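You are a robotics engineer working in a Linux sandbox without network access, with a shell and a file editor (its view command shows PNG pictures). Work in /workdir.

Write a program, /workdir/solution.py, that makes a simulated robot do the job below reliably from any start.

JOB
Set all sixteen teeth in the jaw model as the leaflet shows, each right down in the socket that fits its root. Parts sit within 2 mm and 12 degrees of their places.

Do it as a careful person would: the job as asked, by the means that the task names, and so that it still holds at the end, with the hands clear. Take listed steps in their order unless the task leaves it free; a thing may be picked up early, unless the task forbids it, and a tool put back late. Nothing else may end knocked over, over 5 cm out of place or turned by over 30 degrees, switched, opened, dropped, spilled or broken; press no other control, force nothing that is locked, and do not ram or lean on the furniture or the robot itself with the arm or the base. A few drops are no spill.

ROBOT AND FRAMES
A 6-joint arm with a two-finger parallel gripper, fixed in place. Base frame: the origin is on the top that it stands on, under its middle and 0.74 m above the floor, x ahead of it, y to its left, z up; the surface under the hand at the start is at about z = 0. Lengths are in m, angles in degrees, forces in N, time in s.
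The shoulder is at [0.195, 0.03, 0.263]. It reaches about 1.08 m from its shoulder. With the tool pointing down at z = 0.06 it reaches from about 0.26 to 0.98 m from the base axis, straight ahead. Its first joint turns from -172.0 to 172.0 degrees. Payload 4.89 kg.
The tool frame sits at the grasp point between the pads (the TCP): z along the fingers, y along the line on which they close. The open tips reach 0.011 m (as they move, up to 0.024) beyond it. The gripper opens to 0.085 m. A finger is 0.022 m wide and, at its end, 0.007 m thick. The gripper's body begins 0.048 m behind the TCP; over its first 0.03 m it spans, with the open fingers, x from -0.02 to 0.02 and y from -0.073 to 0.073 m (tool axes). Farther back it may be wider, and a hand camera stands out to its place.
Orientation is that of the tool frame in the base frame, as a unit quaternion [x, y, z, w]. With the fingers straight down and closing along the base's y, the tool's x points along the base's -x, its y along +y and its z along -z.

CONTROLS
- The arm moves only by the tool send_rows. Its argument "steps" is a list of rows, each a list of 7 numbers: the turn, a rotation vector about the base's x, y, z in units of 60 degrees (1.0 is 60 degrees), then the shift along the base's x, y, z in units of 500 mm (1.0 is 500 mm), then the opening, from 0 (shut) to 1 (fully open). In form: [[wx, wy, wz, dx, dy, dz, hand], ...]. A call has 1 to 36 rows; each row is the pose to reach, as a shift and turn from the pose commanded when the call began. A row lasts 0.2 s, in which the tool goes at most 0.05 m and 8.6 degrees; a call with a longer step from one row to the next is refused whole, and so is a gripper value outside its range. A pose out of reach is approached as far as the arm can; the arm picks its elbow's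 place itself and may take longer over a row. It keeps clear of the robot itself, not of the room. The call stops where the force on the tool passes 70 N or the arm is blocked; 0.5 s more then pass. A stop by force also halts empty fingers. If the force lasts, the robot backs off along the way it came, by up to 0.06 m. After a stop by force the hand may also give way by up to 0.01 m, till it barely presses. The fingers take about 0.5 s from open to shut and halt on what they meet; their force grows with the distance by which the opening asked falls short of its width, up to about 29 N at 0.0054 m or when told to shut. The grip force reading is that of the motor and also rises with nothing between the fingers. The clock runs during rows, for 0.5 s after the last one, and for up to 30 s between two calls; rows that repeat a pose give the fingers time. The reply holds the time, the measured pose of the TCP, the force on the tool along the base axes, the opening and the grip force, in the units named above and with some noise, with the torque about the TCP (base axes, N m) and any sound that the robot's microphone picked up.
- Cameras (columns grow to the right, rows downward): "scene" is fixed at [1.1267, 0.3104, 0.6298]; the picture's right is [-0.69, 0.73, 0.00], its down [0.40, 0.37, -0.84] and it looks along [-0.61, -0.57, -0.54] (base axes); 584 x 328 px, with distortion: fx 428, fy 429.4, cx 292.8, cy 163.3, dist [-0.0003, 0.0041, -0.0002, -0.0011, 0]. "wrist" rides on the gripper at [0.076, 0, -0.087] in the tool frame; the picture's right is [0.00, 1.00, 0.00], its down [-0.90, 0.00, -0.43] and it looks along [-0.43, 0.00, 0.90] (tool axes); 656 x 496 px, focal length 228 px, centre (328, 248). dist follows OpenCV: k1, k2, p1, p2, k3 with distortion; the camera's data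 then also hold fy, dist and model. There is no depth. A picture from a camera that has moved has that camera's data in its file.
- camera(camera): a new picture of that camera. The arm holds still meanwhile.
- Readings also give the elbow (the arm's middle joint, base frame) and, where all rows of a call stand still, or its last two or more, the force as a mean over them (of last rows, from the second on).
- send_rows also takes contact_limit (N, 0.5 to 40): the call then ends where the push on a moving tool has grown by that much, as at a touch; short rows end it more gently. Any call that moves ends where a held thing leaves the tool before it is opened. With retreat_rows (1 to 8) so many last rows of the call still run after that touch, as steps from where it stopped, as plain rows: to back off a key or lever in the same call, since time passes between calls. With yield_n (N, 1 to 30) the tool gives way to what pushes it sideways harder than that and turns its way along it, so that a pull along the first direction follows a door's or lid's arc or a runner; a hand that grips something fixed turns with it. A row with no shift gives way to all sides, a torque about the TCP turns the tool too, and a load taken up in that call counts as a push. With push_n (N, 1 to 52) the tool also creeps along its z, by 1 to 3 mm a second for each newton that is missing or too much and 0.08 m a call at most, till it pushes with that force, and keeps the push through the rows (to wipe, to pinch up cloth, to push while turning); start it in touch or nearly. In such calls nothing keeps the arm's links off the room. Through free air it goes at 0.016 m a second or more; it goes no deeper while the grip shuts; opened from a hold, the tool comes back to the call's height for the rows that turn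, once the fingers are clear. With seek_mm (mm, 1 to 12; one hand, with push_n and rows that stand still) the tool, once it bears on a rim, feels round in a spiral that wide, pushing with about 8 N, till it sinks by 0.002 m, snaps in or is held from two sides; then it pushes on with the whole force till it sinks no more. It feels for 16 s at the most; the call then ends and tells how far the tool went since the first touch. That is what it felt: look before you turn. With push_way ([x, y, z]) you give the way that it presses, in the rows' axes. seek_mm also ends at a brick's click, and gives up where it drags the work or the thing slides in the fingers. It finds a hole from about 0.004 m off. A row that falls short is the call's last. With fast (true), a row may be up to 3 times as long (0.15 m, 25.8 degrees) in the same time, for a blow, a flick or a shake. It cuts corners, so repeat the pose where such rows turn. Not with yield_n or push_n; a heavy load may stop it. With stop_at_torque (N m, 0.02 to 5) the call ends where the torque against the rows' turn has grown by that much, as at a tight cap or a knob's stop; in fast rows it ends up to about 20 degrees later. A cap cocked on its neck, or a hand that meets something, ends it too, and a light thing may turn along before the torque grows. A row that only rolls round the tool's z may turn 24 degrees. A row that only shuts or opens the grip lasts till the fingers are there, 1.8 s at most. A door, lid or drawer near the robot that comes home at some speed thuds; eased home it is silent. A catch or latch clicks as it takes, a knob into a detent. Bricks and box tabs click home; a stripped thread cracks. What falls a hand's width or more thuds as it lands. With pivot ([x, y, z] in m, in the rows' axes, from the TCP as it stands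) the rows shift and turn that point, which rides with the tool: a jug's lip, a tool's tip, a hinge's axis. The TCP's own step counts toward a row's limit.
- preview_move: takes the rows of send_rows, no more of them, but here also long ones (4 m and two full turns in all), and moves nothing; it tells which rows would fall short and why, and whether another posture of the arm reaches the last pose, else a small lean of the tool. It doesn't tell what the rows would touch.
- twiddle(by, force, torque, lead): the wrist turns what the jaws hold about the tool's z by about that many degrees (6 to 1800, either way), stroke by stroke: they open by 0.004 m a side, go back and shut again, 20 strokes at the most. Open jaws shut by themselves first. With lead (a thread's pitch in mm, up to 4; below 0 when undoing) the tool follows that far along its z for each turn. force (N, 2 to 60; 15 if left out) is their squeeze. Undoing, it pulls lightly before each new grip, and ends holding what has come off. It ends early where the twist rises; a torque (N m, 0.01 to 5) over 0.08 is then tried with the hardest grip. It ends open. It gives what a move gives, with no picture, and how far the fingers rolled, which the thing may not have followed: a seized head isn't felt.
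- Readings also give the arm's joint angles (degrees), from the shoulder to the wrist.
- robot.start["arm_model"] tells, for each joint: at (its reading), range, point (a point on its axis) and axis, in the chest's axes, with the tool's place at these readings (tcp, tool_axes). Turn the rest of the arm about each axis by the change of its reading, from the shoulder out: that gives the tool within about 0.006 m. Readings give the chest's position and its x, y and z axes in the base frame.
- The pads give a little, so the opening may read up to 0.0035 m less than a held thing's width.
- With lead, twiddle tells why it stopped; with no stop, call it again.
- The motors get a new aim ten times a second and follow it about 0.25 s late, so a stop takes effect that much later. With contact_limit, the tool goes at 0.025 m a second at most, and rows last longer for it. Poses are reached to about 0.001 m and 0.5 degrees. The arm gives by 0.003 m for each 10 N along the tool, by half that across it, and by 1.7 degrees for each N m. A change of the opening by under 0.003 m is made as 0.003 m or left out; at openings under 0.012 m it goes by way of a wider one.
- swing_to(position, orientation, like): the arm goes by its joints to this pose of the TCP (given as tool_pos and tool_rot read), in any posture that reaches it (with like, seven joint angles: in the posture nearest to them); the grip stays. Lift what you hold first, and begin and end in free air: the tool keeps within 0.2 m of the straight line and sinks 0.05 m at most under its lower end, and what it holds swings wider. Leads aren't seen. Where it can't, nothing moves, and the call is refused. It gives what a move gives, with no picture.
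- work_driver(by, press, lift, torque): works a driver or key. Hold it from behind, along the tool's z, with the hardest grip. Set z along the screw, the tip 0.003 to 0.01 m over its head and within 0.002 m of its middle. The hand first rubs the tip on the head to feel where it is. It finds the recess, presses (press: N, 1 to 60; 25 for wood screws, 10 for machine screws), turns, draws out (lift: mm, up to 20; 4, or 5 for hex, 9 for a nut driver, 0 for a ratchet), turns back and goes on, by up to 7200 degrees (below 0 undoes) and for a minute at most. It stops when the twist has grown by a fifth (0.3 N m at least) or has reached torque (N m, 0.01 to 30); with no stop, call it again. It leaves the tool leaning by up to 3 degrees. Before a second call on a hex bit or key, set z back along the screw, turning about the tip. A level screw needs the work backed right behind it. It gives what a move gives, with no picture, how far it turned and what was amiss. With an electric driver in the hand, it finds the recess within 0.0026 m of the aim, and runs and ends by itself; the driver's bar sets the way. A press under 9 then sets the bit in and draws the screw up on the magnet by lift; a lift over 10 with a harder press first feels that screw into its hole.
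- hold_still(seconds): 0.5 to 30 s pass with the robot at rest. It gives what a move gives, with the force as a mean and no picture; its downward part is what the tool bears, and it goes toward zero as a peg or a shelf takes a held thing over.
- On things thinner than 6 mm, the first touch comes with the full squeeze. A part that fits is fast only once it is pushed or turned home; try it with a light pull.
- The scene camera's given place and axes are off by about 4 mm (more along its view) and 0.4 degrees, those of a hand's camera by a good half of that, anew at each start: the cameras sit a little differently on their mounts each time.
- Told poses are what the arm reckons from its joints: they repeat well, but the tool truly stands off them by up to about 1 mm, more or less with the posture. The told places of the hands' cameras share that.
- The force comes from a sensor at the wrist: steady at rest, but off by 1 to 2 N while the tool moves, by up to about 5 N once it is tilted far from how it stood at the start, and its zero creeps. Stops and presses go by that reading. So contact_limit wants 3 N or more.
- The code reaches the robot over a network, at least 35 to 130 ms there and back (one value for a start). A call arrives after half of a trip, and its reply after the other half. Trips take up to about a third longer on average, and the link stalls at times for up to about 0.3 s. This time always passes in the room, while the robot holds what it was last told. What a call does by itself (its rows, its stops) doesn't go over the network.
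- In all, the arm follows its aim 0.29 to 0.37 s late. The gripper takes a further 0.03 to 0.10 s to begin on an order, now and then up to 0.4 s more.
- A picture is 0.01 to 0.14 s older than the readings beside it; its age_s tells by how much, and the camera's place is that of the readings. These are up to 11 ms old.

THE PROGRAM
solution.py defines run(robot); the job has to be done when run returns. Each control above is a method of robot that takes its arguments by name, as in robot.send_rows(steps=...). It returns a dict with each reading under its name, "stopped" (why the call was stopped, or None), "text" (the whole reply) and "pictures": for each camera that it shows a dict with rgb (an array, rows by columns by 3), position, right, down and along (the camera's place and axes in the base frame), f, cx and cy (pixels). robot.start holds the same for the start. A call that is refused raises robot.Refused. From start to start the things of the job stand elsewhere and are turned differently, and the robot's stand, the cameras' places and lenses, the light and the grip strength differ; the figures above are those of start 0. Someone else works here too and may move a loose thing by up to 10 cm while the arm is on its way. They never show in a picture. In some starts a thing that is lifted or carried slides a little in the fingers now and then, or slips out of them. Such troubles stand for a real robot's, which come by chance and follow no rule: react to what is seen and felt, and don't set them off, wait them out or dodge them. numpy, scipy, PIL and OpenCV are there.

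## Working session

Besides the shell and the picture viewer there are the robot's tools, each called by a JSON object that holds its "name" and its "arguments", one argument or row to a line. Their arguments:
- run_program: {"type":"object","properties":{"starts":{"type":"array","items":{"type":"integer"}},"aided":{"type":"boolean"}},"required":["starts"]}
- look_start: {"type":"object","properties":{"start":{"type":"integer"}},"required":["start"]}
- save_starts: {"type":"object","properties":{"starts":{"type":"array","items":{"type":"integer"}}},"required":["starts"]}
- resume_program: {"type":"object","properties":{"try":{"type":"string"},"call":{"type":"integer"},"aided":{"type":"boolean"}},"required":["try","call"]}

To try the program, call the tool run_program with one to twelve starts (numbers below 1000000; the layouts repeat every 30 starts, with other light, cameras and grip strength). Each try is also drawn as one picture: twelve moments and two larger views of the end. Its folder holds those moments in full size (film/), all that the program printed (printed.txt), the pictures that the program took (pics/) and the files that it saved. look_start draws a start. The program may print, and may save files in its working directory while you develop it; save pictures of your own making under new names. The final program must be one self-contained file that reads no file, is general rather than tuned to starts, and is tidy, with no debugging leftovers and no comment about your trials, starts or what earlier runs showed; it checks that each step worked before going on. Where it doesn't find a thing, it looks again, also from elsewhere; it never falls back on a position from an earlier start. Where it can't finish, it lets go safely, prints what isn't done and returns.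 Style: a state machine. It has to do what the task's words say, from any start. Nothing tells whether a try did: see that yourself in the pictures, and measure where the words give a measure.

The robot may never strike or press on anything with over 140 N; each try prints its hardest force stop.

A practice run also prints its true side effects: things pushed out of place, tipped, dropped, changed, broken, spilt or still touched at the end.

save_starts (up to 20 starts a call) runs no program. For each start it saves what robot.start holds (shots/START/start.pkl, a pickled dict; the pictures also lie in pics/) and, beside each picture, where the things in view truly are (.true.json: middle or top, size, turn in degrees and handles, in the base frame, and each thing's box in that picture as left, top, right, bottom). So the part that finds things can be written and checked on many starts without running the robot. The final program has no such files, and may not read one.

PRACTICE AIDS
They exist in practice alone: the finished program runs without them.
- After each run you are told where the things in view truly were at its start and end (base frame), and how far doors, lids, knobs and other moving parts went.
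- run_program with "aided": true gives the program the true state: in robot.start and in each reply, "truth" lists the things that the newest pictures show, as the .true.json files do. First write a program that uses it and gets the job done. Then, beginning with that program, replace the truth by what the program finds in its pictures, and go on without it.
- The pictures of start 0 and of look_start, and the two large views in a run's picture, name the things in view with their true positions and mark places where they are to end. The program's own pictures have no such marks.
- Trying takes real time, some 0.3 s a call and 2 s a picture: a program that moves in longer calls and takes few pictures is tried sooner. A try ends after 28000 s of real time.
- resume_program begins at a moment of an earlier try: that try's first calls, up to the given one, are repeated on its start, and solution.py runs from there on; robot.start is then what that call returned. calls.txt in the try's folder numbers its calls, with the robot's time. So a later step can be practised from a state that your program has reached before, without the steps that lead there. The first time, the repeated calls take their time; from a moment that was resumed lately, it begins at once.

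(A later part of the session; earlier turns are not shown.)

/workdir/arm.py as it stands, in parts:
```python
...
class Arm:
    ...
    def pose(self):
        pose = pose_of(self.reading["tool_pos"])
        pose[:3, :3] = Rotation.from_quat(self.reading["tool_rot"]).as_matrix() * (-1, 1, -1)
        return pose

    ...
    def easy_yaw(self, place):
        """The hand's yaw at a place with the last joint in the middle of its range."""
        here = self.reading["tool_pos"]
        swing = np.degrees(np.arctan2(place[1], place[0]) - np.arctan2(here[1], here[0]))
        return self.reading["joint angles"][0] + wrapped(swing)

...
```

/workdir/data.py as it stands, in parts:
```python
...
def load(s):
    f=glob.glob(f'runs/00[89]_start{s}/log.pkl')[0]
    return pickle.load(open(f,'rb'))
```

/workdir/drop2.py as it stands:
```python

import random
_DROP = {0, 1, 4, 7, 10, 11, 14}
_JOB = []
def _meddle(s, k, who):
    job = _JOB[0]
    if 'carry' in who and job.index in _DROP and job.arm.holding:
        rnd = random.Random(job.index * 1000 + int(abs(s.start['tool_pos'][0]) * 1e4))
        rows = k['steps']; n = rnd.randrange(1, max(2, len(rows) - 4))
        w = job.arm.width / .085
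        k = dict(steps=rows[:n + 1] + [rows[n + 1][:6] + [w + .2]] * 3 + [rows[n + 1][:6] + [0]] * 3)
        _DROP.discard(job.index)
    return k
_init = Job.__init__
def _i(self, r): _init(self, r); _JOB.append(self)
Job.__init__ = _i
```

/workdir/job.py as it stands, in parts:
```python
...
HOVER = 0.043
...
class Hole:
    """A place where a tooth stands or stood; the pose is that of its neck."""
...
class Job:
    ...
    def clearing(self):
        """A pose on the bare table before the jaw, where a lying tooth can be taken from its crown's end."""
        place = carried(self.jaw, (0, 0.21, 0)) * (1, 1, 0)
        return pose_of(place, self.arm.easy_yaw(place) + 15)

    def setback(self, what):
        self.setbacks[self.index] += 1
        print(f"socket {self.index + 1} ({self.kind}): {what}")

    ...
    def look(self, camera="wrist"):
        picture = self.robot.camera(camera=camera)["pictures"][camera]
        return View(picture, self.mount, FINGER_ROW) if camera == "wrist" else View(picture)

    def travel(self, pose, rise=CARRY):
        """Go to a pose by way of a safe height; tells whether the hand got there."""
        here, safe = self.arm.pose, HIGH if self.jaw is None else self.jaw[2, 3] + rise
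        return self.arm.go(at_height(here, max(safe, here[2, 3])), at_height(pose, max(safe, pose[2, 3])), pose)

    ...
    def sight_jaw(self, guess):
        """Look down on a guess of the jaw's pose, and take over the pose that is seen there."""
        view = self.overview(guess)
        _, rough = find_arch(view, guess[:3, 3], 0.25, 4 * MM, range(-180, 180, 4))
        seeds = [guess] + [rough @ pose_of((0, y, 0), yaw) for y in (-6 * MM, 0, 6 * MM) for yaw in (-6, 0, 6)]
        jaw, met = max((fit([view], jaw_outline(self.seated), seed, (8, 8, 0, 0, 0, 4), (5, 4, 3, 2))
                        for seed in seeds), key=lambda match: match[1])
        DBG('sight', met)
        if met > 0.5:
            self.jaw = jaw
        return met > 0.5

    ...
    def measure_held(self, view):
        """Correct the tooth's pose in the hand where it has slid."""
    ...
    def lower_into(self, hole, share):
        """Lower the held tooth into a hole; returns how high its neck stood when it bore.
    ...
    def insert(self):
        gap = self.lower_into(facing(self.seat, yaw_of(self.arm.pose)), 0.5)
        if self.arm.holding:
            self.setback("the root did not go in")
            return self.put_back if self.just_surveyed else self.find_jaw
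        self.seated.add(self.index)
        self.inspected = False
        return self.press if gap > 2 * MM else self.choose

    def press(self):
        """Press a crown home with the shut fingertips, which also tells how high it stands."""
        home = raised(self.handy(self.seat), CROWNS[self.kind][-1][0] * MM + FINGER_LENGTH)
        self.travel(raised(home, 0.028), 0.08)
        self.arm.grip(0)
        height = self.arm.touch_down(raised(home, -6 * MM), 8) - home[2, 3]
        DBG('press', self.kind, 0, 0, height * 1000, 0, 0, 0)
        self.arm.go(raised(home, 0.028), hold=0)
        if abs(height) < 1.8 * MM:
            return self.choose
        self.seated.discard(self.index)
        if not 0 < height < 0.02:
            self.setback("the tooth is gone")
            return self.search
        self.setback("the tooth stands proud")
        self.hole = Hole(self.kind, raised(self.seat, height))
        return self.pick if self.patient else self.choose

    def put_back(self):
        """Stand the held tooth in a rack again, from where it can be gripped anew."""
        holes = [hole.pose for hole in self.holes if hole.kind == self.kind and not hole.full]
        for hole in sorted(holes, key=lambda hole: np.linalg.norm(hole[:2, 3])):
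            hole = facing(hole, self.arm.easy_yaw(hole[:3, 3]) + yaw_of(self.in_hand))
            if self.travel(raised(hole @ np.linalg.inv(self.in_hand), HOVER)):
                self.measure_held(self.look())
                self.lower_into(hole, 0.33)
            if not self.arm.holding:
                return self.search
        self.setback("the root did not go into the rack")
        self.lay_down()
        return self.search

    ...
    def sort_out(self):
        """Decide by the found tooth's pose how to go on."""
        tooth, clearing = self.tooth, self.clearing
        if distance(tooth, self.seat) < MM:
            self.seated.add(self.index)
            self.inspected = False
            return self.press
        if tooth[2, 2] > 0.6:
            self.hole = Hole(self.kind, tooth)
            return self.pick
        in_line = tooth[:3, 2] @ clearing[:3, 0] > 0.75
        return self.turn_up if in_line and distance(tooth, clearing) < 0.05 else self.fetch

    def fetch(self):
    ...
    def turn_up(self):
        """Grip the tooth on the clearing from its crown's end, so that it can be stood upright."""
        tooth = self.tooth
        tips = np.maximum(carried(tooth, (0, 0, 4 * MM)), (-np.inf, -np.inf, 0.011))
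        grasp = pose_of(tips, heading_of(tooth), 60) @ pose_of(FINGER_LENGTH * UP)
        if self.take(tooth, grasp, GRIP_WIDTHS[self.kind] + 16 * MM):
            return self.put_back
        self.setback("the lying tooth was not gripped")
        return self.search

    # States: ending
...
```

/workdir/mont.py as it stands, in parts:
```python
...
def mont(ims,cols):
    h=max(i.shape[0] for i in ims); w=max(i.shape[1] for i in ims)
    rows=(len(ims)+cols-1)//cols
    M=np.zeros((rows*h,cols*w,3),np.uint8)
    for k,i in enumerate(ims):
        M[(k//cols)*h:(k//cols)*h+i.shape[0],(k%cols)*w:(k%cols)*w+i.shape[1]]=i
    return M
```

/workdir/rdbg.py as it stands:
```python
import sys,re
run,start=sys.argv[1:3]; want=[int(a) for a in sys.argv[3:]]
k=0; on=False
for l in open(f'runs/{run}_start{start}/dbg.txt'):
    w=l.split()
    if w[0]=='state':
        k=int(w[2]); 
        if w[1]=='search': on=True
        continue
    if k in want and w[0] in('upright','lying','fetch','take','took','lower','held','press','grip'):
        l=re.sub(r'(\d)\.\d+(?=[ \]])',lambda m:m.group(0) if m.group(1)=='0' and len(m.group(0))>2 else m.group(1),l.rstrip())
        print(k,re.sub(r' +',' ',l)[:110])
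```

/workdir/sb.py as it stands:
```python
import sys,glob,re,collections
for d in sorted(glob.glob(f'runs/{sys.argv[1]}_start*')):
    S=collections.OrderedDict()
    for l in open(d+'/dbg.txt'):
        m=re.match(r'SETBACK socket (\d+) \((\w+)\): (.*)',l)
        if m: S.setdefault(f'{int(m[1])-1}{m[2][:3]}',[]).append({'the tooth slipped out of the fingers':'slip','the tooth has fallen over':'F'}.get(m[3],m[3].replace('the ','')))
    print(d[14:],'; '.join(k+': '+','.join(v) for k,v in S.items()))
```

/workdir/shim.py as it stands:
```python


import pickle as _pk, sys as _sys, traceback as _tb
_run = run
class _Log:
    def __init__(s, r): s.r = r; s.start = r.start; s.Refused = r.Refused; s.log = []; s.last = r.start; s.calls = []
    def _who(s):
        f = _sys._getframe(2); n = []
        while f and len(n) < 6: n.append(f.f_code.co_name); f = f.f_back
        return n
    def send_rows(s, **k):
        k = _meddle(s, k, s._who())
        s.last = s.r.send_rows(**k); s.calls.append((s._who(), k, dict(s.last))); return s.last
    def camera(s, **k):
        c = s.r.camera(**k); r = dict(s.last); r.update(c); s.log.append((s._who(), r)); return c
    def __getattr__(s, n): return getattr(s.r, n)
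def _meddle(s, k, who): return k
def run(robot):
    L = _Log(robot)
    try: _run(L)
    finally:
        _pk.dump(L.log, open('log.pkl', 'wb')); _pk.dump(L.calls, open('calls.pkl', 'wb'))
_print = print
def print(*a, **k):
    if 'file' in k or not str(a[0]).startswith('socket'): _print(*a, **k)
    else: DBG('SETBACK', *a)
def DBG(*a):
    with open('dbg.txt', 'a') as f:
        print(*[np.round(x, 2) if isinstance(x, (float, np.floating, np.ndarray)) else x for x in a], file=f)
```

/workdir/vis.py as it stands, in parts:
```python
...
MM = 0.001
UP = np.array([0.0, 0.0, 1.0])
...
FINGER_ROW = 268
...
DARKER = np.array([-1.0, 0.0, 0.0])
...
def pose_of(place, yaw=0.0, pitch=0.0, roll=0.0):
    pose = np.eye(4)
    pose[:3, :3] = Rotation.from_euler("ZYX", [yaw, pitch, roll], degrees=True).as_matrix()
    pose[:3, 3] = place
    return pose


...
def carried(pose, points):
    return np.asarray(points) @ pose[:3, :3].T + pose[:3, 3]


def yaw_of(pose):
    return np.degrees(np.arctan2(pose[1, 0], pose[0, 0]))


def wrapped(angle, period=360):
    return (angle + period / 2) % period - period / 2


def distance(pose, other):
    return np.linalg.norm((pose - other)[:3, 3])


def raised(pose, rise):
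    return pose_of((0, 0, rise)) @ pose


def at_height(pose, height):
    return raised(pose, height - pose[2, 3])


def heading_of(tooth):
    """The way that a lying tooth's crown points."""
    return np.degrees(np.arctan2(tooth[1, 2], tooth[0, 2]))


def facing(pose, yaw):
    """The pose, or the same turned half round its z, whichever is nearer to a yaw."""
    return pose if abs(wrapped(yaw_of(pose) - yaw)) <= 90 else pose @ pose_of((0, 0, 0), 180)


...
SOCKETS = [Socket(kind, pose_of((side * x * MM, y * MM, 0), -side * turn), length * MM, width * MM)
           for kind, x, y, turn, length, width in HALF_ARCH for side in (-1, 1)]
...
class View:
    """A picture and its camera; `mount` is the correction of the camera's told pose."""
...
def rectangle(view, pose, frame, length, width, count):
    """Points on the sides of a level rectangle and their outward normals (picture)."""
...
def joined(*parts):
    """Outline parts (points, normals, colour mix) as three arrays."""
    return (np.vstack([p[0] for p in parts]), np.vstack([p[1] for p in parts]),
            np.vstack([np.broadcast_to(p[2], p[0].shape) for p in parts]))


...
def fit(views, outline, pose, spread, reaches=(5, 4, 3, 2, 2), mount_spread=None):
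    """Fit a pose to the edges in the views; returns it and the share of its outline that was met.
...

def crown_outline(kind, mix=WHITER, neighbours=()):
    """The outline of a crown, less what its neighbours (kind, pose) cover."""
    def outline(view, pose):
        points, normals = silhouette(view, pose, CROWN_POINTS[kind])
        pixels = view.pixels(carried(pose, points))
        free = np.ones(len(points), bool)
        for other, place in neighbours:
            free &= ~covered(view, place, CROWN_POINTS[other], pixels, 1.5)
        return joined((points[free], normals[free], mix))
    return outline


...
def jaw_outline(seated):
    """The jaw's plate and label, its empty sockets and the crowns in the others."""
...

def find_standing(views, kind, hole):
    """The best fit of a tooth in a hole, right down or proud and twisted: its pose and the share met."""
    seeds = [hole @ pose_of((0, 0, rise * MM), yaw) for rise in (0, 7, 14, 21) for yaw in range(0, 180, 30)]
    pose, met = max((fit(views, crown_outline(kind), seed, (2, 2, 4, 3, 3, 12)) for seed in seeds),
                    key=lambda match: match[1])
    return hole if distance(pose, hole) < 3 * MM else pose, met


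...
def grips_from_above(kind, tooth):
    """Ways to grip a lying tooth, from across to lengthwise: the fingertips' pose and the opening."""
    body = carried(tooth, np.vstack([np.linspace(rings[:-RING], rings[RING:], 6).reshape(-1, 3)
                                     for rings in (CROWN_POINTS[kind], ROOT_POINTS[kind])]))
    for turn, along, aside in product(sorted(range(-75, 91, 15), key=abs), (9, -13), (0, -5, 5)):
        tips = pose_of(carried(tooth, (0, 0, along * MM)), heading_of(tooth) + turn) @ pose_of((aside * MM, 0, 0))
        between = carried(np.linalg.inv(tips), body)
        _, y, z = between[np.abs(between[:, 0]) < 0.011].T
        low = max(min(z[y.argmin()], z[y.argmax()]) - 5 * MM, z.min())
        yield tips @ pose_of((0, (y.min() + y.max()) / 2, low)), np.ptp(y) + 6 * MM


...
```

```bash
cd /workdir; python sb.py 021 | sed 's/tooth stands proud/P/g; s/root did not go in/N/g'; f(){ python rdbg.py 021 $1 $2 | grep -v "lying \[[^]]*\] 0\.[0-4]" | cut -c1-100 | head -$3; }; echo S3; f 3 1 16; echo S13; f 13 0 14; echo S2066; f 2066 0 14
```

```text
13 0wis: slip,F,P,P,P,P,P,P; 1wis: slip,F; 4mol: slip,F; 7pre: slip,F; 10can: slip,F,Nto rack,Nto rack,lying tooth was not gripped,lying tooth was not gripped,lying tooth was not gripped,lying tooth was not gripped,tooth was not found; 11can: tooth is not where it was seen,slip,lying tooth was not gripped,lying tooth was not gripped,lying tooth was not gripped,lying tooth was not gripped; 14inc: slip,F,F,F,F,F,F,F,tooth was not found; 15inc: jaw is not where it was seen
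2008 0wis: slip,F; 1wis: slip,F; 4mol: slip; 7pre: slip,F; 10can: slip,F; 11can: slip,F; 14inc: slip,F
2066 0wis: slip,F,P,P,P,P,P,P; 1wis: slip,F; 4mol: slip,F; 7pre: slip,F; 10can: slip; 11can: slip,F,lying tooth was not gripped,lying tooth was not gripped,lying tooth was not gripped,lying tooth was not gripped,lying tooth was not gripped,lying tooth was not gripped,tooth was not found; 14inc: slip,lying tooth was not gripped,lying tooth was not gripped,lying tooth was not gripped,lying tooth was not gripped,lying tooth was not gripped,lying tooth was not gripped,lying tooth was not gripped,tooth was not found
3 0wis: slip,F,F; 1wis: slip,F,P,P,P,P,P,P; 4mol: slip,F; 7pre: slip,F; 10can: slip,F; 11can: slip,F; 14inc: slip,F
S3
1 grip 26.7
1 lying [ 760.03 -418 19] 0.78 [ 760.5 -416 19] 140.08 69 [-0.01 0.94] -130.07 []
1 fetch 0.0 33 -7 [ 754 -411 16]
1 take 0.48 None
1 took 26.4
1 lying [615 -87 13] 0.82 [609 -87 10.81] -4 71 [0.04 0.95] 86 []
1 take 0.17 None
1 took 26.4
1 held 0.47 1.37
1 lower 0 0 8.66
1 lying [ 410.93 -267 53] 1 [ 410.93 -267 45] 0.0 0.0 [0. 0.] 1 [1]
1 grip 27.3
1 held 0.77 0.97
1 lower 0 0 10.11
1 press wisdom 0 0 9 0 0 0
1 grip 27.3
S13
0 grip 26.9
0 lying [ 457 -410.86 20.05] 0.7 [ 453 -415 22] 82 69 [-0.11 0.93] 170.27 []
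0 fetch -75 46 0.33 [ 460.37 -414 9]
0 take 0.69 None
0 took 27.1
0 lying [625 -83 18] 0.84 [611 -75 12] -42 71 [0.04 0.95] 48 []
0 take 0.58 None
0 took 26.5
0 held 0.51 1.05
0 lower 0 0 10.61
0 lying [ 410.04 -268 54] 1 [ 410.04 -268 46] 0.0 0.0 [0. 0.] 1 [1]
0 grip 27.6
0 held 0.71 0.76
0 lower 0 0 10.35
S2066
0 grip 26.9
0 lying [ 463 -296 19] 0.74 [ 465 -283 20.14] -129 71 [-0.07 0.94] -40.66 []
0 fetch 0.0 25 -2 [ 473 -274 19]
0 take 0.22 None
0 took 15.0
0 lying [636 -92 13] 0.85 [631 -91 10.92] -13 72 [0.01 0.95] 76 []
0 take 0.26 None
0 took 26.9
0 held 0.29 2.39
0 lower 0 0 5.7
0 lying [ 409 -266 53] 1 [ 409 -266 45] 0.0 0.0 [0. 0.] 0.65 [1]
0 grip 27.2
0 held 0.76 0.83
0 lower 0 0 9.83
```

```bash
cd /workdir && f(){ python rdbg.py 021 $1 $2 | cut -c1-100 | head -$3; }; echo S13 10; f 13 10 22; echo S13 14; f 13 14 14; echo S2066 11; f 2066 11 18; echo S2066 14; f 2066 14 14
```

```text
S13 10
10 grip 21.6
10 lying [ 331 -332 54] 0.2 [ 316 -346 58] 46 120.74 [0.08 0.86] 133 [0.13]
10 lying [ 530.13 -374 76] 0.36 [ 525 -356 80.34] -85 74 [0.06 0.96] 5 [0.46]
10 lying [ 458 -238 20.05] 0.78 [ 451 -250.25 19] 72 85 [-1. -0.03] 49 []
10 fetch -75 62 -3 [ 459 -246 13]
10 take 0.7 None
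10 took 34.0
10 lying [620.55 -82 13] 0.92 [602 -71 9] -20.87 84 [-0.98 -0.16] -80.68 []
10 take 0.74 None
10 took 21.6
10 held 0.89 1.0
10 lower 0 0 34.17
10 lying [619 -89 40.17] 0.96 [632 -78 10.79] -39 76 [-0.67 0.71] 38 []
10 take 0.82 None
10 took 20.5
10 held 0.91 0.9
10 lower 0 0 34.25
10 lying [617 -89 41] 0.87 [ 648 -106 13] -19 107 [-0.16 0.94] 73 []
10 take 7 stopped in row 10: the force on the tool changed by as much as was asked; the commanded po
10 lying [ 655 -109 11] 0.85 [ 648 -106 13] -19 108 [-0.16 0.94] 73 []
10 take 6 stopped in row 10: the force on the tool changed by as much as was asked; the commanded po
10 lying [ 655 -109 11] 0.85 [ 648 -106 13] -19 108 [-0.33 0.89] 76 []
S13 14
14 grip 16.8
14 lying [ 322 -267 54] 0.21 [ 303 -266 55] -176 64 [-0.17 0.89] -90.9 [0.11]
14 lying [ 957 -385 20.05] 0.44 [ 951 -369 13] 100.14 70.08 [0.01 0.94] -169 []
14 lying [ 259 -239 20.05] 0.43 [ 250.38 -253 20.91] -98 88 [-0.03 1. ] -8 []
14 lying [ 261 -309 20.05] 0.47 [ 273 -302 16] 79 101 [-0.66 0.73] 179 []
14 lying [ 775 -305 20.05] 0.4 [ 745 -298 19] -87 67 [-0.45 0.81] -10.06 []
14 lying [ 735 -309 20.05] 0.67 [ 744 -323 24 ] 82 83 [-0.47 0.87] 169 []
14 fetch -60.0 43 -7 [ 750.09 -311 17]
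14 take 0.6 None
14 took 26.0
14 lying [603 -84 16] 0.54 [589 -79 17 ] -35 68 [0.43 0.83] 64 []
14 lying [ 639 -291 39] 0.38 [ 642 -322 30.63] -89 83 [-0.49 0.86] -3 []
14 lying [599 -95 10. ] 0.54 [590.46 -80.56 17] -36 70.39 [0.49 0.81] 65 []
14 lying [ 489 -251 20.05] 0.73 [ 468 -240.77 20.19] -149 106 [0.1 0.95] -61 []
S2066 11
11 grip 21.8
11 lying [ 899 -333 53] 0.27 [ 914 -352 49 ] 126 99 [0.41 0.9 ] -148 [0.24]
11 lying [ 751 -234 19] 0.95 [ 759 -239 19] 123 84 [-0.55 -0.83] 36 []
11 fetch -15 29 0.23 [ 754 -232 17]
11 take 0.15 None
11 took 20.7
11 lying [613 -92 53] 0.96 [ 599 -109 7] -32 84 [0.97 0.24] 76 []
11 take 21 stopped in row 7: the force on the tool changed by as much as was asked; the commanded po
11 lying [ 605 -113 8] 0.95 [ 599 -109 7] -32 84 [-0.98 -0.17] -95 []
11 take 21 stopped in row 7: the force on the tool changed by as much as was asked; the commanded po
11 lying [ 605 -113 8 ] 0.96 [ 598 -109 7] -32 84 [0.97 0.23] 79 []
11 take 21 stopped in row 6: the force on the tool changed by as much as was asked; the commanded po
11 lying [ 605 -113 8] 0.97 [ 599 -109 8] -32 84 [-0.99 0.1 ] 12 []
11 take 20.91 stopped in row 7: the force on the tool changed by as much as was asked; the commanded
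11 lying [ 606 -113 9] 0.97 [ 599 -109 8] -32 84 [-0.98 -0.16] -92 []
11 take 20.9 stopped in row 7: the force on the tool changed by as much as was asked; the commanded 
11 lying [ 605 -113 9. ] 0.96 [ 599 -109 8] -32 84 [-0.98 -0.14] -88 []
11 take 20.81 stopped in row 7: the force on the tool changed by as much as was asked; the commanded
S2066 14
14 grip 16.7
14 lying [ 333 -267 53] 0.36 [ 309 -273 45] -81 91 [-0.35 0.94] 8 [0.28]
14 lying [ 602 -116 10. ] 0.56 [ 600.05 -109 15] -30.83 85 [-0.93 0.35] 46 []
14 take 10.06 stopped in row 9: the force on the tool changed by as much as was asked; the commanded
14 lying [ 606 -113 15] 0.57 [ 600.19 -109 14] -30.81 85 [-0.93 0.37] 48 []
14 take 13 stopped in row 8: the force on the tool changed by as much as was asked; the commanded po
14 lying [ 607 -113 15 ] 0.58 [ 600.13 -109 15] -30.88 85 [-0.93 0.35] 46 []
14 take 13 stopped in row 8: the force on the tool changed by as much as was asked; the commanded po
14 lying [ 606 -113 16] 0.56 [ 599 -109 15] -31 84 [-0.92 0.38] 46 []
14 take 13 stopped in row 8: the force on the tool changed by as much as was asked; the commanded po
14 lying [ 606 -113 16] 0.58 [ 600.1 -108 14] -30.75 85 [-0.94 0.34] 47 []
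14 take 10.54 stopped in row 9: the force on the tool changed by as much as was asked; the commanded
14 lying [ 606 -113 14] 0.57 [ 600.3 -108 14] -30.36 85 [-0.95 0.3 ] 46 []
14 take 11 stopped in row 9: the force on the tool changed by as much as was asked; the commanded po
```

```bash
cd /workdir && grep "^tooth\|^jaw" runs/021_start13/dbg.txt | sed -n '1p;2,3p;10,11p;18,30p' | cut -c1-70; cat > t20.py <<'E'
import pickle,sys,numpy as np,cv2
exec(open('vis.py').read()); from mont import mont
ims=[]
for st in ('13','2066'):
    L=pickle.load(open(f'runs/021_start{st}/log.pkl','rb'))
    R=[r for w,r in L if w[1]=='put_back'][:6]
    for r in R:
        im=r['pictures']['wrist']['rgb'][...,::-1][150:420,193:463]; ims.append(im)
cv2.imwrite('v/a.png',mont(ims,6))
E
python t20.py
```

```text
jaw 0.95 [ 617.66 -298.86   66.05] -0.04
tooth 0.99 premolar [ 824.68 -399.8    46.34] 1.3
tooth 1.0 incisor [ 900.99 -400.12   46.14] 1.3
tooth 1.0 premolar [ 334.46 -399.79   46.62] 1.3
tooth 0.97 molar [ 410.26 -399.72   47.25] 1.3
jaw 0.86 [ 607.01 -299.29   66.05] 0.17
tooth 1.0 incisor [ 889.43 -400.45   46.18] 1.3
tooth 1.0 canine [ 889.38 -334.19   46.1 ] 1.3
tooth 0.71 incisor [ 813.41 -202.28   46.2 ] 1.3
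tooth 1.0 incisor [ 399.22 -333.99   45.84] 1.3
tooth 1.0 incisor [ 323.24 -267.89   45.55] 1.3
tooth 0.21 canine [ 656.93 -118.59   46.01] 1.3
jaw 0.85 [ 598.49 -300.84   66.05] -2.61
```

View /workdir/v/a.png

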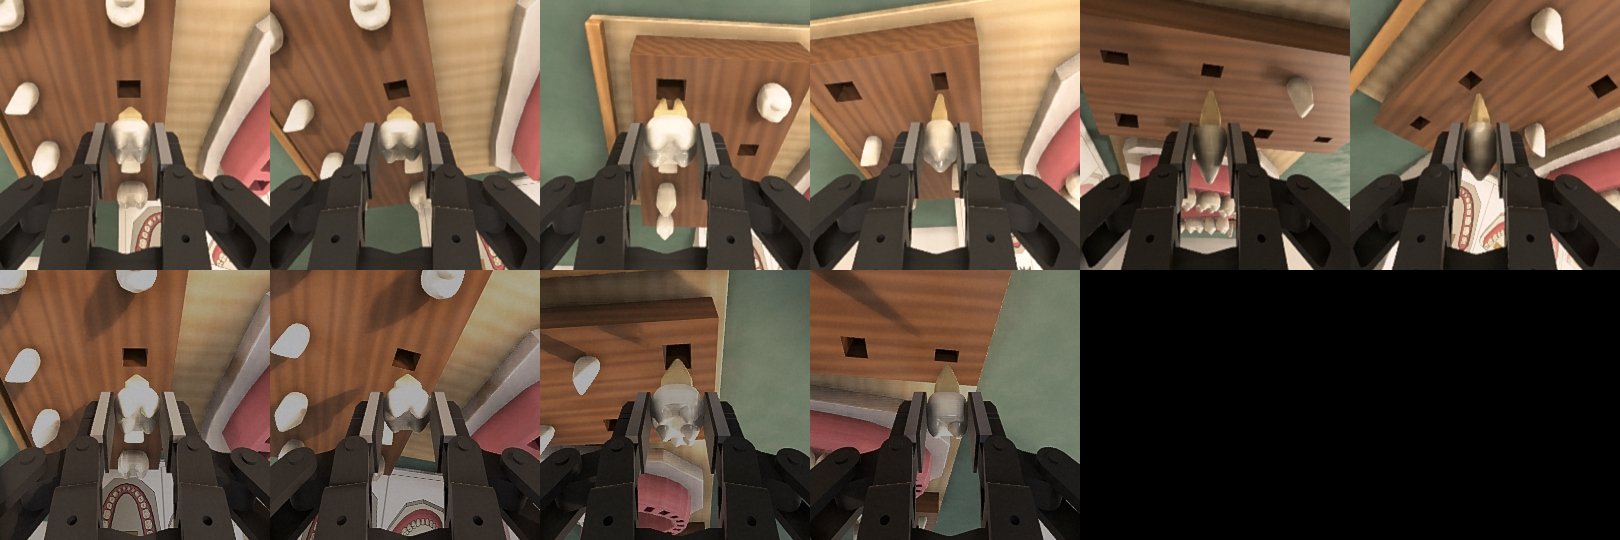

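```bash
cd /workdir && cat > t21.py <<'E'
import pickle,sys,numpy as np,cv2,re
exec(open('vis.py').read()); np.set_printoptions(suppress=True,precision=1)
HP={'wisdom':[(.41,-.267)],'molar':[(.334,-.201),(.41,-.399)],'premolar':[(.41,-.201),(.334,-.399)],'canine':[(.334,-.333)],'incisor':[(.334,-.267),(.41,-.333)]}
for st in ('3','2008','2066','13'):
    L=pickle.load(open(f'runs/021_start{st}/log.pkl','rb'))
    m=np.zeros(6); JV=[View(r['pictures']['wrist'],m,FINGER_ROW) for w,r in L if 'survey_jaw' in w][:5]
    jaw,_=fit(JV,jaw_outline(set()),pose_of((.617,-.298,.065)),(20,20,20,0,0,5),(10,8,6,5,4,3,2,2),(3,3,4,.3,.3,.3))
    for w,r in L:
        if w[1]!='put_back': continue
        v=View(r['pictures']['wrist'],m,FINGER_ROW)
        d,kind,xy=min((np.hypot(*(np.array(p)-r['tool_pos'][:2])),k,p) for k in HP for p in HP[k])
        s=next(s for s in SOCKETS if s.kind==kind); res=[]
        for g in (0,1,2,3):
            o=lambda view,pose: joined((*rectangle(view,pose,np.eye(4),s.length+g*MM,s.width+g*MM,6),DARKER))
            G=pose_of((*xy,jaw[2,3]-.02))
            p,met=max((fit([v],o,G@pose_of((x*MM,y*MM,0)),(3,3,0,0,0,0)) for x,y in product(range(-18,19,6),repeat=2)),key=lambda m:m[1])
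            res.append(f'{met:.2f}{(p-G)[:2,3]*1000}')
        print(st,kind[:3],*res)
E
python t21.py
```

```text
3 wis 1.00[ 0.3 -0.8] 1.00[ 0.2 -0.9] 0.50[-0.3 -1.4] 0.50[-0.9 -2. ]
3 wis 1.00[ 0.4 -0.8] 1.00[ 0.4 -0.9] 0.50[-0.  -1.3] 0.50[-0.7 -2. ]
3 mol 0.83[-0.2 -0.8] 0.83[ 0.1 -1.1] 0.54[-0.4 -1.5] 0.54[ 1.2 -2.3]
3 pre 1.00[ 0.5 -0.7] 1.00[ 0.6 -0.7] 0.58[ 0.9 -0. ] 0.50[1.7 0.5]
3 can 1.00[ 0.6 -0.7] 1.00[ 0.7 -0.8] 0.71[ 0.9 -1.4] 0.50[1.8 0.5]
3 can 1.00[ 0.4 -0.7] 1.00[ 0.5 -0.7] 0.67[ 0.8 -0. ] 0.50[1.6 0.5]
3 inc 1.00[ 0.4 -1. ] 1.00[ 0.5 -0.9] 0.75[ 0.7 -0.1] 0.50[1.6 0.4]
2008 wis 1.00[ 0.1 -0.2] 1.00[ 0.2 -0.4] 0.50[ 0.5 -1.2] 0.54[ 1.3 -1.7]
2008 wis 1.00[0.1 0.2] 1.00[0.1 0.4] 0.50[0.8 1.2] 0.50[ 1.4 -1.3]
2008 pre 1.00[ 0.3 -0.3] 0.79[0.3 0.1] 0.62[23.  18.7] 0.58[22.4 18.1]
2008 can 1.00[ 0.3 -0.1] 0.96[ 0.3 -0.3] 0.50[ 0.8 -1.1] 0.50[ 1.5 -1.6]
2008 can 1.00[ 0.5 -0.1] 1.00[ 0.5 -0.1] 0.50[1.2 0.9] 0.50[1.8 1.3]
2008 inc 1.00[ 0.2 -0.4] 0.88[ 0.3 -0.2] 0.50[0.8 0.6] 0.50[-1.3  1.1]
2066 wis 1.00[0.3 0.4] 0.96[0.2 0.3] 0.58[-0.4 -0.1] 0.50[-1.  -0.8]
2066 wis 1.00[-0.1  0.1] 1.00[-0. -0.] 0.67[ 0.2 -0.4] 0.50[ 1.  -1.1]
2066 mol 0.71[-0.3  0.3] 0.62[ 0.3 -0.2] 0.58[ 5.6 18. ] 0.62[ 5.2 17.6]
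2066 pre 1.00[-0.1  0.1] 1.00[-0.1  0.1] 0.71[0.2 0.8] 0.50[ 1.  -1.1]
13 wis 1.00[-2.2  0.6] 1.00[-2.   0.6] 0.58[-1.7  0. ] 0.50[-3.  -0.6]
13 wis 1.00[-2.3  0.4] 1.00[-2.1  0.3] 0.50[-2.5 -0.3] 0.50[-3.2 -0.9]
13 mol 0.96[-1.5  1. ] 0.96[-1.6  1.1] 0.50[-2.1  0.1] 0.54[-2.8 -0.5]
13 pre 1.00[-1.2  0.6] 1.00[-1.3  0.5] 0.50[-1. -0.] 0.50[-2.5 -0.9]
13 can 1.00[-12.3  -0.8] 1.00[-12.2  -0.9] 0.50[-11.7   0.1] 0.50[-13.7   0.5]
13 can 1.00[-11.9  -0.9] 1.00[-11.9  -0.9] 0.50[-11.5  -1.5] 0.50[-13.1  -2.3]
13 inc 0.00[-18. -18.] 0.00[-18. -18.] 0.00[-18. -18.] 0.00[-18. -18.]
13 inc 1.00[-10.8  -0.2] 1.00[-10.8  -0.3] 0.79[-11.2  -0.4] 0.50[-9.7 -1.5]
13 inc 1.00[-11.2  -0.6] 1.00[-11.1  -0.8] 0.83[-11.5  -0.7] 0.50[-12.3   1. ]
```

```bash
cd /workdir && python - <<'E'
v=open('vis.py').read()
v=v.replace('''def find_standing(views, kind, hole):''','''def find_mouth(view, kind, guess):
    """The best fit of a rack's empty hole near a guess: its pose and the share met."""
    size = next((socket.length, socket.width) for socket in SOCKETS if socket.kind == kind)

    def outline(view, pose):
        return joined((*rectangle(view, pose, np.eye(4), *size, 6), DARKER))

    seeds = [guess @ pose_of((x * MM, y * MM, 0)) for x, y in product(range(-24, 25, 6), repeat=2)]
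    return best_fit([view], outline, seeds, (3, 3, 0, 0, 0, 0))


def find_standing(views, kind, hole):''')
v=v.replace('''    pose, met = max((fit(views, crown_outline(kind), seed, (2, 2, 4, 3, 3, 12)) for seed in seeds),
                    key=lambda match: match[1])
''','''    pose, met = best_fit(views, crown_outline(kind), seeds, (2, 2, 4, 3, 3, 12))
''')
v=v.replace('''def crown_outline(kind, mix''','''def best_fit(views, outline, seeds, *settings):
    return max((fit(views, outline, seed, *settings) for seed in seeds), key=lambda match: match[1])


def crown_outline(kind, mix''')
v=v.replace('''    """Ways to grip a lying tooth, from across to lengthwise: the fingertips' pose and the opening."""''','''    """Ways to grip a lying tooth, the steadiest first: the fingertips' pose and the opening."""''')
v=v.replace("    for turn, along, aside in product(sorted(range(-75, 91, 15), key=abs), (9, -13), (0, -5, 5)):","    turns = (0, 15, -15, 30, -30, 90, 80, -80, 45, -45, 60, -60)\n    for turn, along, aside in product(turns, (9, -13), (0, -5, 5)):")
open('vis.py','w').write(v)

j=open('job.py').read()
j=j.replace('''        jaw, met = max((fit([view], jaw_outline(self.seated), seed, (8, 8, 0, 0, 0, 4), (5, 4, 3, 2))
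                        for seed in seeds), key=lambda match: match[1])
''','''        jaw, met = best_fit([view], jaw_outline(self.seated), seeds, (8, 8, 0, 0, 0, 4), (5, 4, 3, 2))
''')
j=j.replace('''        place = carried(self.jaw, (0, 0.21, 0)) * (1, 1, 0)
        return pose_of(place, self.arm.easy_yaw(place) + 15)
''','''        return at_height(self.jaw @ pose_of((0, 0.225, 0), 15), 0)
''')
j=j.replace('''        self.hole = Hole(self.kind, raised(self.seat, height))
''','''        # A wisdom tooth's root is so nearly square that it may have gone in a quarter turned.
        self.hole = Hole(self.kind, self.seat @ pose_of(height * UP, 90 if self.kind == "wisdom" else 0))
''')
a=j.index("        holes = [hole.pose for hole in self.holes if hole.kind == self.kind and not hole.full]"); b=j.index("        self.setback(\"the root did not go into the rack\")")
j=j[:a]+'''        holes = [hole for hole in self.holes if hole.kind == self.kind and not hole.full]
        for hole in sorted(holes, key=lambda hole: np.linalg.norm(hole.pose[:2, 3])):
            guess = facing(hole.pose, self.arm.easy_yaw(hole.pose[:3, 3]) + yaw_of(self.in_hand))
            if not self.travel(raised(guess @ np.linalg.inv(self.in_hand), HOVER + 5 * MM)):
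                continue
            view = self.look()
            mouth, met = find_mouth(view, self.kind, guess)
            DBG('mouth', met, (mouth - guess)[:2, 3] * 1000)
            if met > 0.65:
                hole.pose = mouth
                self.measure_held(view)
                self.lower_into(mouth, 0.33)
            if not self.arm.holding:
                return self.search
'''+j[b:]
j=j.replace('''        in_line = tooth[:3, 2] @ clearing[:3, 0] > 0.75
        return self.turn_up if in_line and distance(tooth, clearing) < 0.05 else self.fetch
''','''        in_line = tooth[2, 2] > -0.6 and abs(wrapped(heading_of(tooth) - yaw_of(clearing))) < 25
        return self.turn_up if in_line and distance(tooth, clearing) < 0.035 else self.fetch
''')
j=j.replace('''        self.setback("the lying tooth was not gripped")
        return self.search
''','''        self.setback("the lying tooth was not gripped")
        return self.fetch
''')
open('job.py','w').write(j)
r=open('rdbg.py').read().replace("'upright',","'mouth',"); open('rdbg.py','w').write(r)
E
cat vis.py arm.py job.py shim.py drop2.py > solution.py; python -c "import ast;ast.parse(open('/workdir/solution.py').read())"
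```

```text
(no output)
```

{"name": "run_program", "arguments": {
  "starts": [3,13,2066,22]
}}

```text
start 3: the program ran to its end; ended at 2291 s after 996 calls; force stops 0; side effects: none; picture: runs/022_start3/film.png
truly, at the start (base frame, m): molar tooth middle [0.9, -0.201, 0.041], turned 180.0 degrees; incisor tooth middle [0.824, -0.201, 0.044], turned -180.0 degrees; premolar tooth middle [0.9, -0.267, 0.042], turned -180.0 degrees; wisdom tooth middle [0.824, -0.267, 0.043], turned -180.0 degrees; canine tooth middle [0.9, -0.333, 0.045], turned -180.0 degrees; molar tooth middle [0.824, -0.333, 0.041], turned -180.0 degrees; incisor tooth middle [0.9, -0.399, 0.044], turned -180.0 degrees; premolar tooth middle [0.824, -0.399, 0.042], turned -180.0 degrees; premolar tooth middle [0.41, -0.201, 0.042], turned 180.0 degrees; molar tooth middle [0.334, -0.201, 0.041], turned -180.0 degrees; wisdom tooth middle [0.41, -0.267, 0.043], turned 180.0 degrees; incisor tooth middle [0.334, -0.267, 0.044], turned -180.0 degrees; incisor tooth middle [0.41, -0.333, 0.044], turned 180.0 degrees; canine tooth middle [0.334, -0.333, 0.045], turned -180.0 degrees; molar tooth middle [0.41, -0.399, 0.041], turned -180.0 degrees; premolar tooth middle [0.334, -0.399, 0.042], turned 180.0 degrees
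truly, at the end (base frame, m): molar tooth middle [0.681, -0.302, 0.061], turned 103.0 degrees; incisor tooth middle [0.634, -0.223, 0.064], turned 149.0 degrees; premolar tooth middle [0.663, -0.254, 0.062], turned 119.0 degrees; wisdom tooth middle [0.694, -0.368, 0.063], turned 98.0 degrees; canine tooth middle [0.65, -0.236, 0.065], turned -46.0 degrees; molar tooth middle [0.689, -0.336, 0.061], turned 100.0 degrees; incisor tooth middle [0.598, -0.217, 0.064], turned -169.0 degrees; premolar tooth middle [0.672, -0.275, 0.062], turned 114.0 degrees; premolar tooth middle [0.543, -0.275, 0.062], turned -112.0 degrees; molar tooth middle [0.534, -0.303, 0.061], turned 75.0 degrees; wisdom tooth middle [0.521, -0.368, 0.063], turned -98.0 degrees; incisor tooth middle [0.51, -0.211, 0.015], turned -111.0 degrees; incisor tooth middle [0.581, -0.224, 0.064], turned -151.0 degrees; canine tooth middle [0.565, -0.236, 0.065], turned 47.0 degrees; molar tooth middle [0.527, -0.336, 0.061], turned -102.0 degrees; premolar tooth middle [0.552, -0.255, 0.062], turned -120.0 degrees
not done: sockets 16 (incisor)

start 13: the program ran to its end; ended at 1556 s after 696 calls; force stops 0; side effects: none; picture: runs/022_start13/film.png
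truly, at the start (base frame, m): molar tooth middle [0.9, -0.201, 0.041], turned 180.0 degrees; incisor tooth middle [0.824, -0.201, 0.044], turned -180.0 degrees; premolar tooth middle [0.9, -0.267, 0.042], turned -180.0 degrees; wisdom tooth middle [0.824, -0.267, 0.043], turned -180.0 degrees; canine tooth middle [0.9, -0.333, 0.045], turned -180.0 degrees; molar tooth middle [0.824, -0.333, 0.041], turned -180.0 degrees; incisor tooth middle [0.9, -0.399, 0.044], turned -180.0 degrees; premolar tooth middle [0.824, -0.399, 0.042], turned -180.0 degrees; premolar tooth middle [0.41, -0.201, 0.042], turned 180.0 degrees; molar tooth middle [0.334, -0.201, 0.041], turned -180.0 degrees; wisdom tooth middle [0.41, -0.267, 0.043], turned 180.0 degrees; incisor tooth middle [0.334, -0.267, 0.044], turned -180.0 degrees; incisor tooth middle [0.41, -0.333, 0.044], turned 180.0 degrees; canine tooth middle [0.334, -0.333, 0.045], turned -180.0 degrees; molar tooth middle [0.41, -0.399, 0.041], turned -180.0 degrees; premolar tooth middle [0.334, -0.399, 0.042], turned 180.0 degrees
truly, at the end (base frame, m): molar tooth middle [0.691, -0.301, 0.061], turned 106.0 degrees; incisor tooth middle [0.643, -0.221, 0.064], turned 149.0 degrees; premolar tooth middle [0.672, -0.252, 0.062], turned 120.0 degrees; wisdom tooth middle [0.704, -0.366, 0.063], turned 99.0 degrees; canine tooth middle [0.66, -0.234, 0.065], turned -46.0 degrees; molar tooth middle [0.699, -0.334, 0.061], turned 100.0 degrees; incisor tooth middle [0.626, -0.215, 0.064], turned 168.0 degrees; premolar tooth middle [0.682, -0.273, 0.062], turned -72.0 degrees; premolar tooth middle [0.553, -0.273, 0.062], turned -112.0 degrees; molar tooth middle [0.544, -0.3, 0.061], turned -106.0 degrees; wisdom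 tooth middle [0.531, -0.366, 0.063], turned -99.0 degrees; incisor tooth middle [0.609, -0.215, 0.064], turned -170.0 degrees; incisor tooth middle [0.591, -0.221, 0.064], turned -151.0 degrees; canine tooth middle [0.575, -0.234, 0.065], turned 46.0 degrees; molar tooth middle [0.537, -0.334, 0.061], turned -102.0 degrees; premolar tooth middle [0.562, -0.252, 0.062], turned -120.0 degrees
all sixteen teeth are set

start 2066: the program ran to its end; ended at 2246 s after 1011 calls; force stops 0; side effects: none; picture: runs/022_start2066/film.png
truly, at the start (base frame, m): molar tooth middle [0.9, -0.201, 0.041], turned 180.0 degrees; incisor tooth middle [0.824, -0.201, 0.044], turned -180.0 degrees; premolar tooth middle [0.9, -0.267, 0.042], turned -180.0 degrees; wisdom tooth middle [0.824, -0.267, 0.043], turned -180.0 degrees; canine tooth middle [0.9, -0.333, 0.045], turned -180.0 degrees; molar tooth middle [0.824, -0.333, 0.041], turned -180.0 degrees; incisor tooth middle [0.9, -0.399, 0.044], turned -180.0 degrees; premolar tooth middle [0.824, -0.399, 0.042], turned -180.0 degrees; premolar tooth middle [0.41, -0.201, 0.042], turned 180.0 degrees; molar tooth middle [0.334, -0.201, 0.041], turned -180.0 degrees; wisdom tooth middle [0.41, -0.267, 0.043], turned 180.0 degrees; incisor tooth middle [0.334, -0.267, 0.044], turned -180.0 degrees; incisor tooth middle [0.41, -0.333, 0.044], turned 180.0 degrees; canine tooth middle [0.334, -0.333, 0.045], turned -180.0 degrees; molar tooth middle [0.41, -0.399, 0.041], turned -180.0 degrees; premolar tooth middle [0.334, -0.399, 0.042], turned 180.0 degrees
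truly, at the end (base frame, m): molar tooth middle [0.691, -0.3, 0.061], turned 104.0 degrees; incisor tooth middle [0.644, -0.221, 0.064], turned 150.0 degrees; premolar tooth middle [0.673, -0.252, 0.062], turned 119.0 degrees; wisdom tooth middle [0.531, -0.365, 0.063], turned -99.0 degrees; canine tooth middle [0.659, -0.234, 0.065], turned 131.0 degrees; molar tooth middle [0.698, -0.334, 0.061], turned 100.0 degrees; incisor tooth middle [0.626, -0.215, 0.064], turned 169.0 degrees; premolar tooth middle [0.682, -0.273, 0.062], turned 113.0 degrees; premolar tooth middle [0.552, -0.273, 0.062], turned -111.0 degrees; molar tooth middle [0.543, -0.3, 0.061], turned 76.0 degrees; wisdom tooth middle [0.662, -0.065, 0.01], turned 78.0 degrees; incisor tooth middle [0.608, -0.215, 0.064], turned 13.0 degrees; incisor tooth middle [0.591, -0.221, 0.064], turned -150.0 degrees; canine tooth middle [0.575, -0.234, 0.065], turned -133.0 degrees; molar tooth middle [0.537, -0.334, 0.061], turned -101.0 degrees; premolar tooth middle [0.562, -0.253, 0.062], turned -119.0 degrees
not done: sockets 2 (wisdom)

start 22: the program ran to its end; ended at 307 s after 133 calls; force stops 0; side effects: none; picture: runs/022_start22/film.png
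truly, at the start (base frame, m): molar tooth middle [0.9, -0.201, 0.041], turned 180.0 degrees; incisor tooth middle [0.824, -0.201, 0.044], turned -180.0 degrees; premolar tooth middle [0.9, -0.267, 0.042], turned -180.0 degrees; wisdom tooth middle [0.824, -0.267, 0.043], turned -180.0 degrees; canine tooth middle [0.9, -0.333, 0.045], turned -180.0 degrees; molar tooth middle [0.824, -0.333, 0.041], turned -180.0 degrees; incisor tooth middle [0.9, -0.399, 0.044], turned -180.0 degrees; premolar tooth middle [0.824, -0.399, 0.042], turned -180.0 degrees; premolar tooth middle [0.41, -0.201, 0.042], turned 180.0 degrees; molar tooth middle [0.334, -0.201, 0.041], turned -180.0 degrees; wisdom tooth middle [0.41, -0.267, 0.043], turned 180.0 degrees; incisor tooth middle [0.334, -0.267, 0.044], turned -180.0 degrees; incisor tooth middle [0.41, -0.333, 0.044], turned 180.0 degrees; canine tooth middle [0.334, -0.333, 0.045], turned -180.0 degrees; molar tooth middle [0.41, -0.399, 0.041], turned -180.0 degrees; premolar tooth middle [0.334, -0.399, 0.042], turned 180.0 degrees
truly, at the end (base frame, m): molar tooth middle [0.9, -0.201, 0.041], turned 180.0 degrees; incisor tooth middle [0.824, -0.201, 0.044], turned -180.0 degrees; premolar tooth middle [0.9, -0.267, 0.042], turned 180.0 degrees; wisdom tooth middle [0.879, -0.46, 0.01], turned 4.0 degrees; canine tooth middle [0.9, -0.333, 0.045], turned 180.0 degrees; molar tooth middle [0.824, -0.333, 0.041], turned 180.0 degrees; incisor tooth middle [0.9, -0.399, 0.044], turned -180.0 degrees; premolar tooth middle [0.824, -0.399, 0.042], turned 180.0 degrees; premolar tooth middle [0.41, -0.201, 0.042], turned 180.0 degrees; molar tooth middle [0.334, -0.201, 0.041], turned -180.0 degrees; wisdom tooth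 middle [0.531, -0.366, 0.063], turned -101.0 degrees; incisor tooth middle [0.334, -0.267, 0.044], turned 180.0 degrees; incisor tooth middle [0.41, -0.333, 0.044], turned -180.0 degrees; canine tooth middle [0.334, -0.333, 0.045], turned -180.0 degrees; molar tooth middle [0.41, -0.399, 0.041], turned -180.0 degrees; premolar tooth middle [0.334, -0.399, 0.042], turned 180.0 degrees
not done: sockets 2 (wisdom), 3 (molar), 4 (molar), 5 (molar), 6 (molar), 7 (premolar), 8 (premolar), 9 (premolar), 10 (premolar), 11 (canine), 12 (canine), 13 (incisor), 14 (incisor), 15 (incisor), 16 (incisor)
```

```bash
cd /workdir; python sb.py 022 | sed 's/tooth stands proud/P/g; s/root did not go in/N/g; s/no such tooth stands in racks/none/g; s/tooth was not found/nf/g' | cut -c1-420; tail -12 runs/022_start22/dbg.txt | cut -c1-260 | sed 's/  */ /g'
```

```text
13 0wis: slip,F; 1wis: slip,F,F,P; 4mol: slip,F; 7pre: slip,F; 10can: slip,F,Nto rack; 11can: slip,F; 14inc: slip,F
2066 0wis: slip,F,nf; 1wis: none,nf,none,nf,none,Nto rack,slip,F,nf; 4mol: slip,F,F; 7pre: slip,F,F; 10can: slip; 11can: slip,F,F,F,F,F; 14inc: slip,F,F,lying tooth was not gripped,F
22 0wis: slip,F; 1wis: slip,F,F,a move was refused: row 1 steps farther than a row can; nothing moved
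3 0wis: slip,F; 1wis: slip,F,P; 4mol: slip,F; 7pre: slip,F; 10can: slip,F,jaw is not where it was seen; 11can: tooth is not where it was seen,slip,F; 14inc: slip,nf; 15inc: none,nf,none,nf,none,nf,none,nf
state sort_out 1 270.9
state fetch 1 270.9
SETBACK socket 2 (wisdom): the tooth has fallen over
fetch 0.0 33.67 2.45 [ 868.69 -461.56 3.86]
state search 1 276.4
lying [ 869.63 -461.5 11.27] 0.71 [ 876.85 -460.9 11.36] 179.01 67.93 [-0.92 -0.09] 164.45 []
state sort_out 1 294.2
state fetch 1 294.2
SETBACK socket 2 (wisdom): the tooth has fallen over
fetch 0.0 33.05 -0.29 [ 868.51 -460.76 6.69]
SETBACK socket 2 (wisdom): a move was refused: row 1 steps farther than a row can; nothing moved
state finish 1 303.5
```

```bash
cd /workdir && f(){ python rdbg.py 022 $1 $2 | cut -c1-100 | head -$3; }; echo S3 14; f 3 14 16; echo S2066 0; f 2066 0 24
```

```text
S3 14
14 grip 17.1
14 lying [ 324 -269 52] 0.19 [ 342 -266 31] -176 53 [-0.02 0.8 ] -86 [0.13]
14 lying [ 638 -283 38] 0.39 [ 650.85 -261 35] 98 78 [-0.26 0.94] -175 []
14 lying [ 958 -379 18] 0.43 [ 954 -379 12] 100.82 72 [-0.01 0.95] -169 []
14 lying [ 262 -405 18] 0.5 [ 263 -415 19] -97 90.71 [-0.07 1. ] -7 []
14 lying [ 960.75 -281 10. ] 0.4 [ 953 -279 16] -96 88 [-0.37 0.93] -7 []
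14 lying [ 960.75 -241 10. ] 0.42 [ 952 -246 17] 85 112 [-0.89 0.27] -134 []
14 lying [ 960.75 -321 10. ] 0.47 [ 952 -320.98 17] -96 89 [-0.32 0.95] -6 []
14 grip 17.1
14 held 1 0.43
14 lower 0 0 -0.31
S2066 0
0 grip 26.9
0 lying [ 409 -266 53] 0.28 [ 419 -266 48] 4 61 [-0.85 -0.2 ] -21 [0.16]
0 lying [ 471 -364 19] 0.64 [ 472 -359 25] -158 92 [0.05 1. ] -69 []
0 fetch 0.0 33 -8 [ 464 -362 17]
0 take 0.31 None
0 took 25.8
0 lying [616 -74 16] 0.53 [610.48 -75 9 ] 25 54 [0.07 0.81] 118 []
0 lying [613 -82 10. ] 0.53 [609 -74. 12] 7 79 [0.24 0.95] 100.54 []
0 lying [ 399 -290.16 55] 0.25 [ 401 -269 35] -1 90.13 [-0.98 0.18] 89 []
0 lying [ 589 -114 10. ] 0.26 [605 -87 18 ] -105 107 [-0.87 0.4 ] 16 []
0 lying [627 -74 10. ] 0.51 [609 -74 11] 5 66 [-0.88 -0.25] -30.14 []
0 lying [667 -70.16 10. ] 0.14 [638 -81 22] -68 68 [-0.92 -0.1 ] -85 []
0 lying [ 603 -106 10. ] 0.44 [610.45 -75 10.28] 28 65 [0.35 0.84] 127 []
0 grip 26.5
0 held 0.91 0.27
0 lower 0 0 -0.49
```

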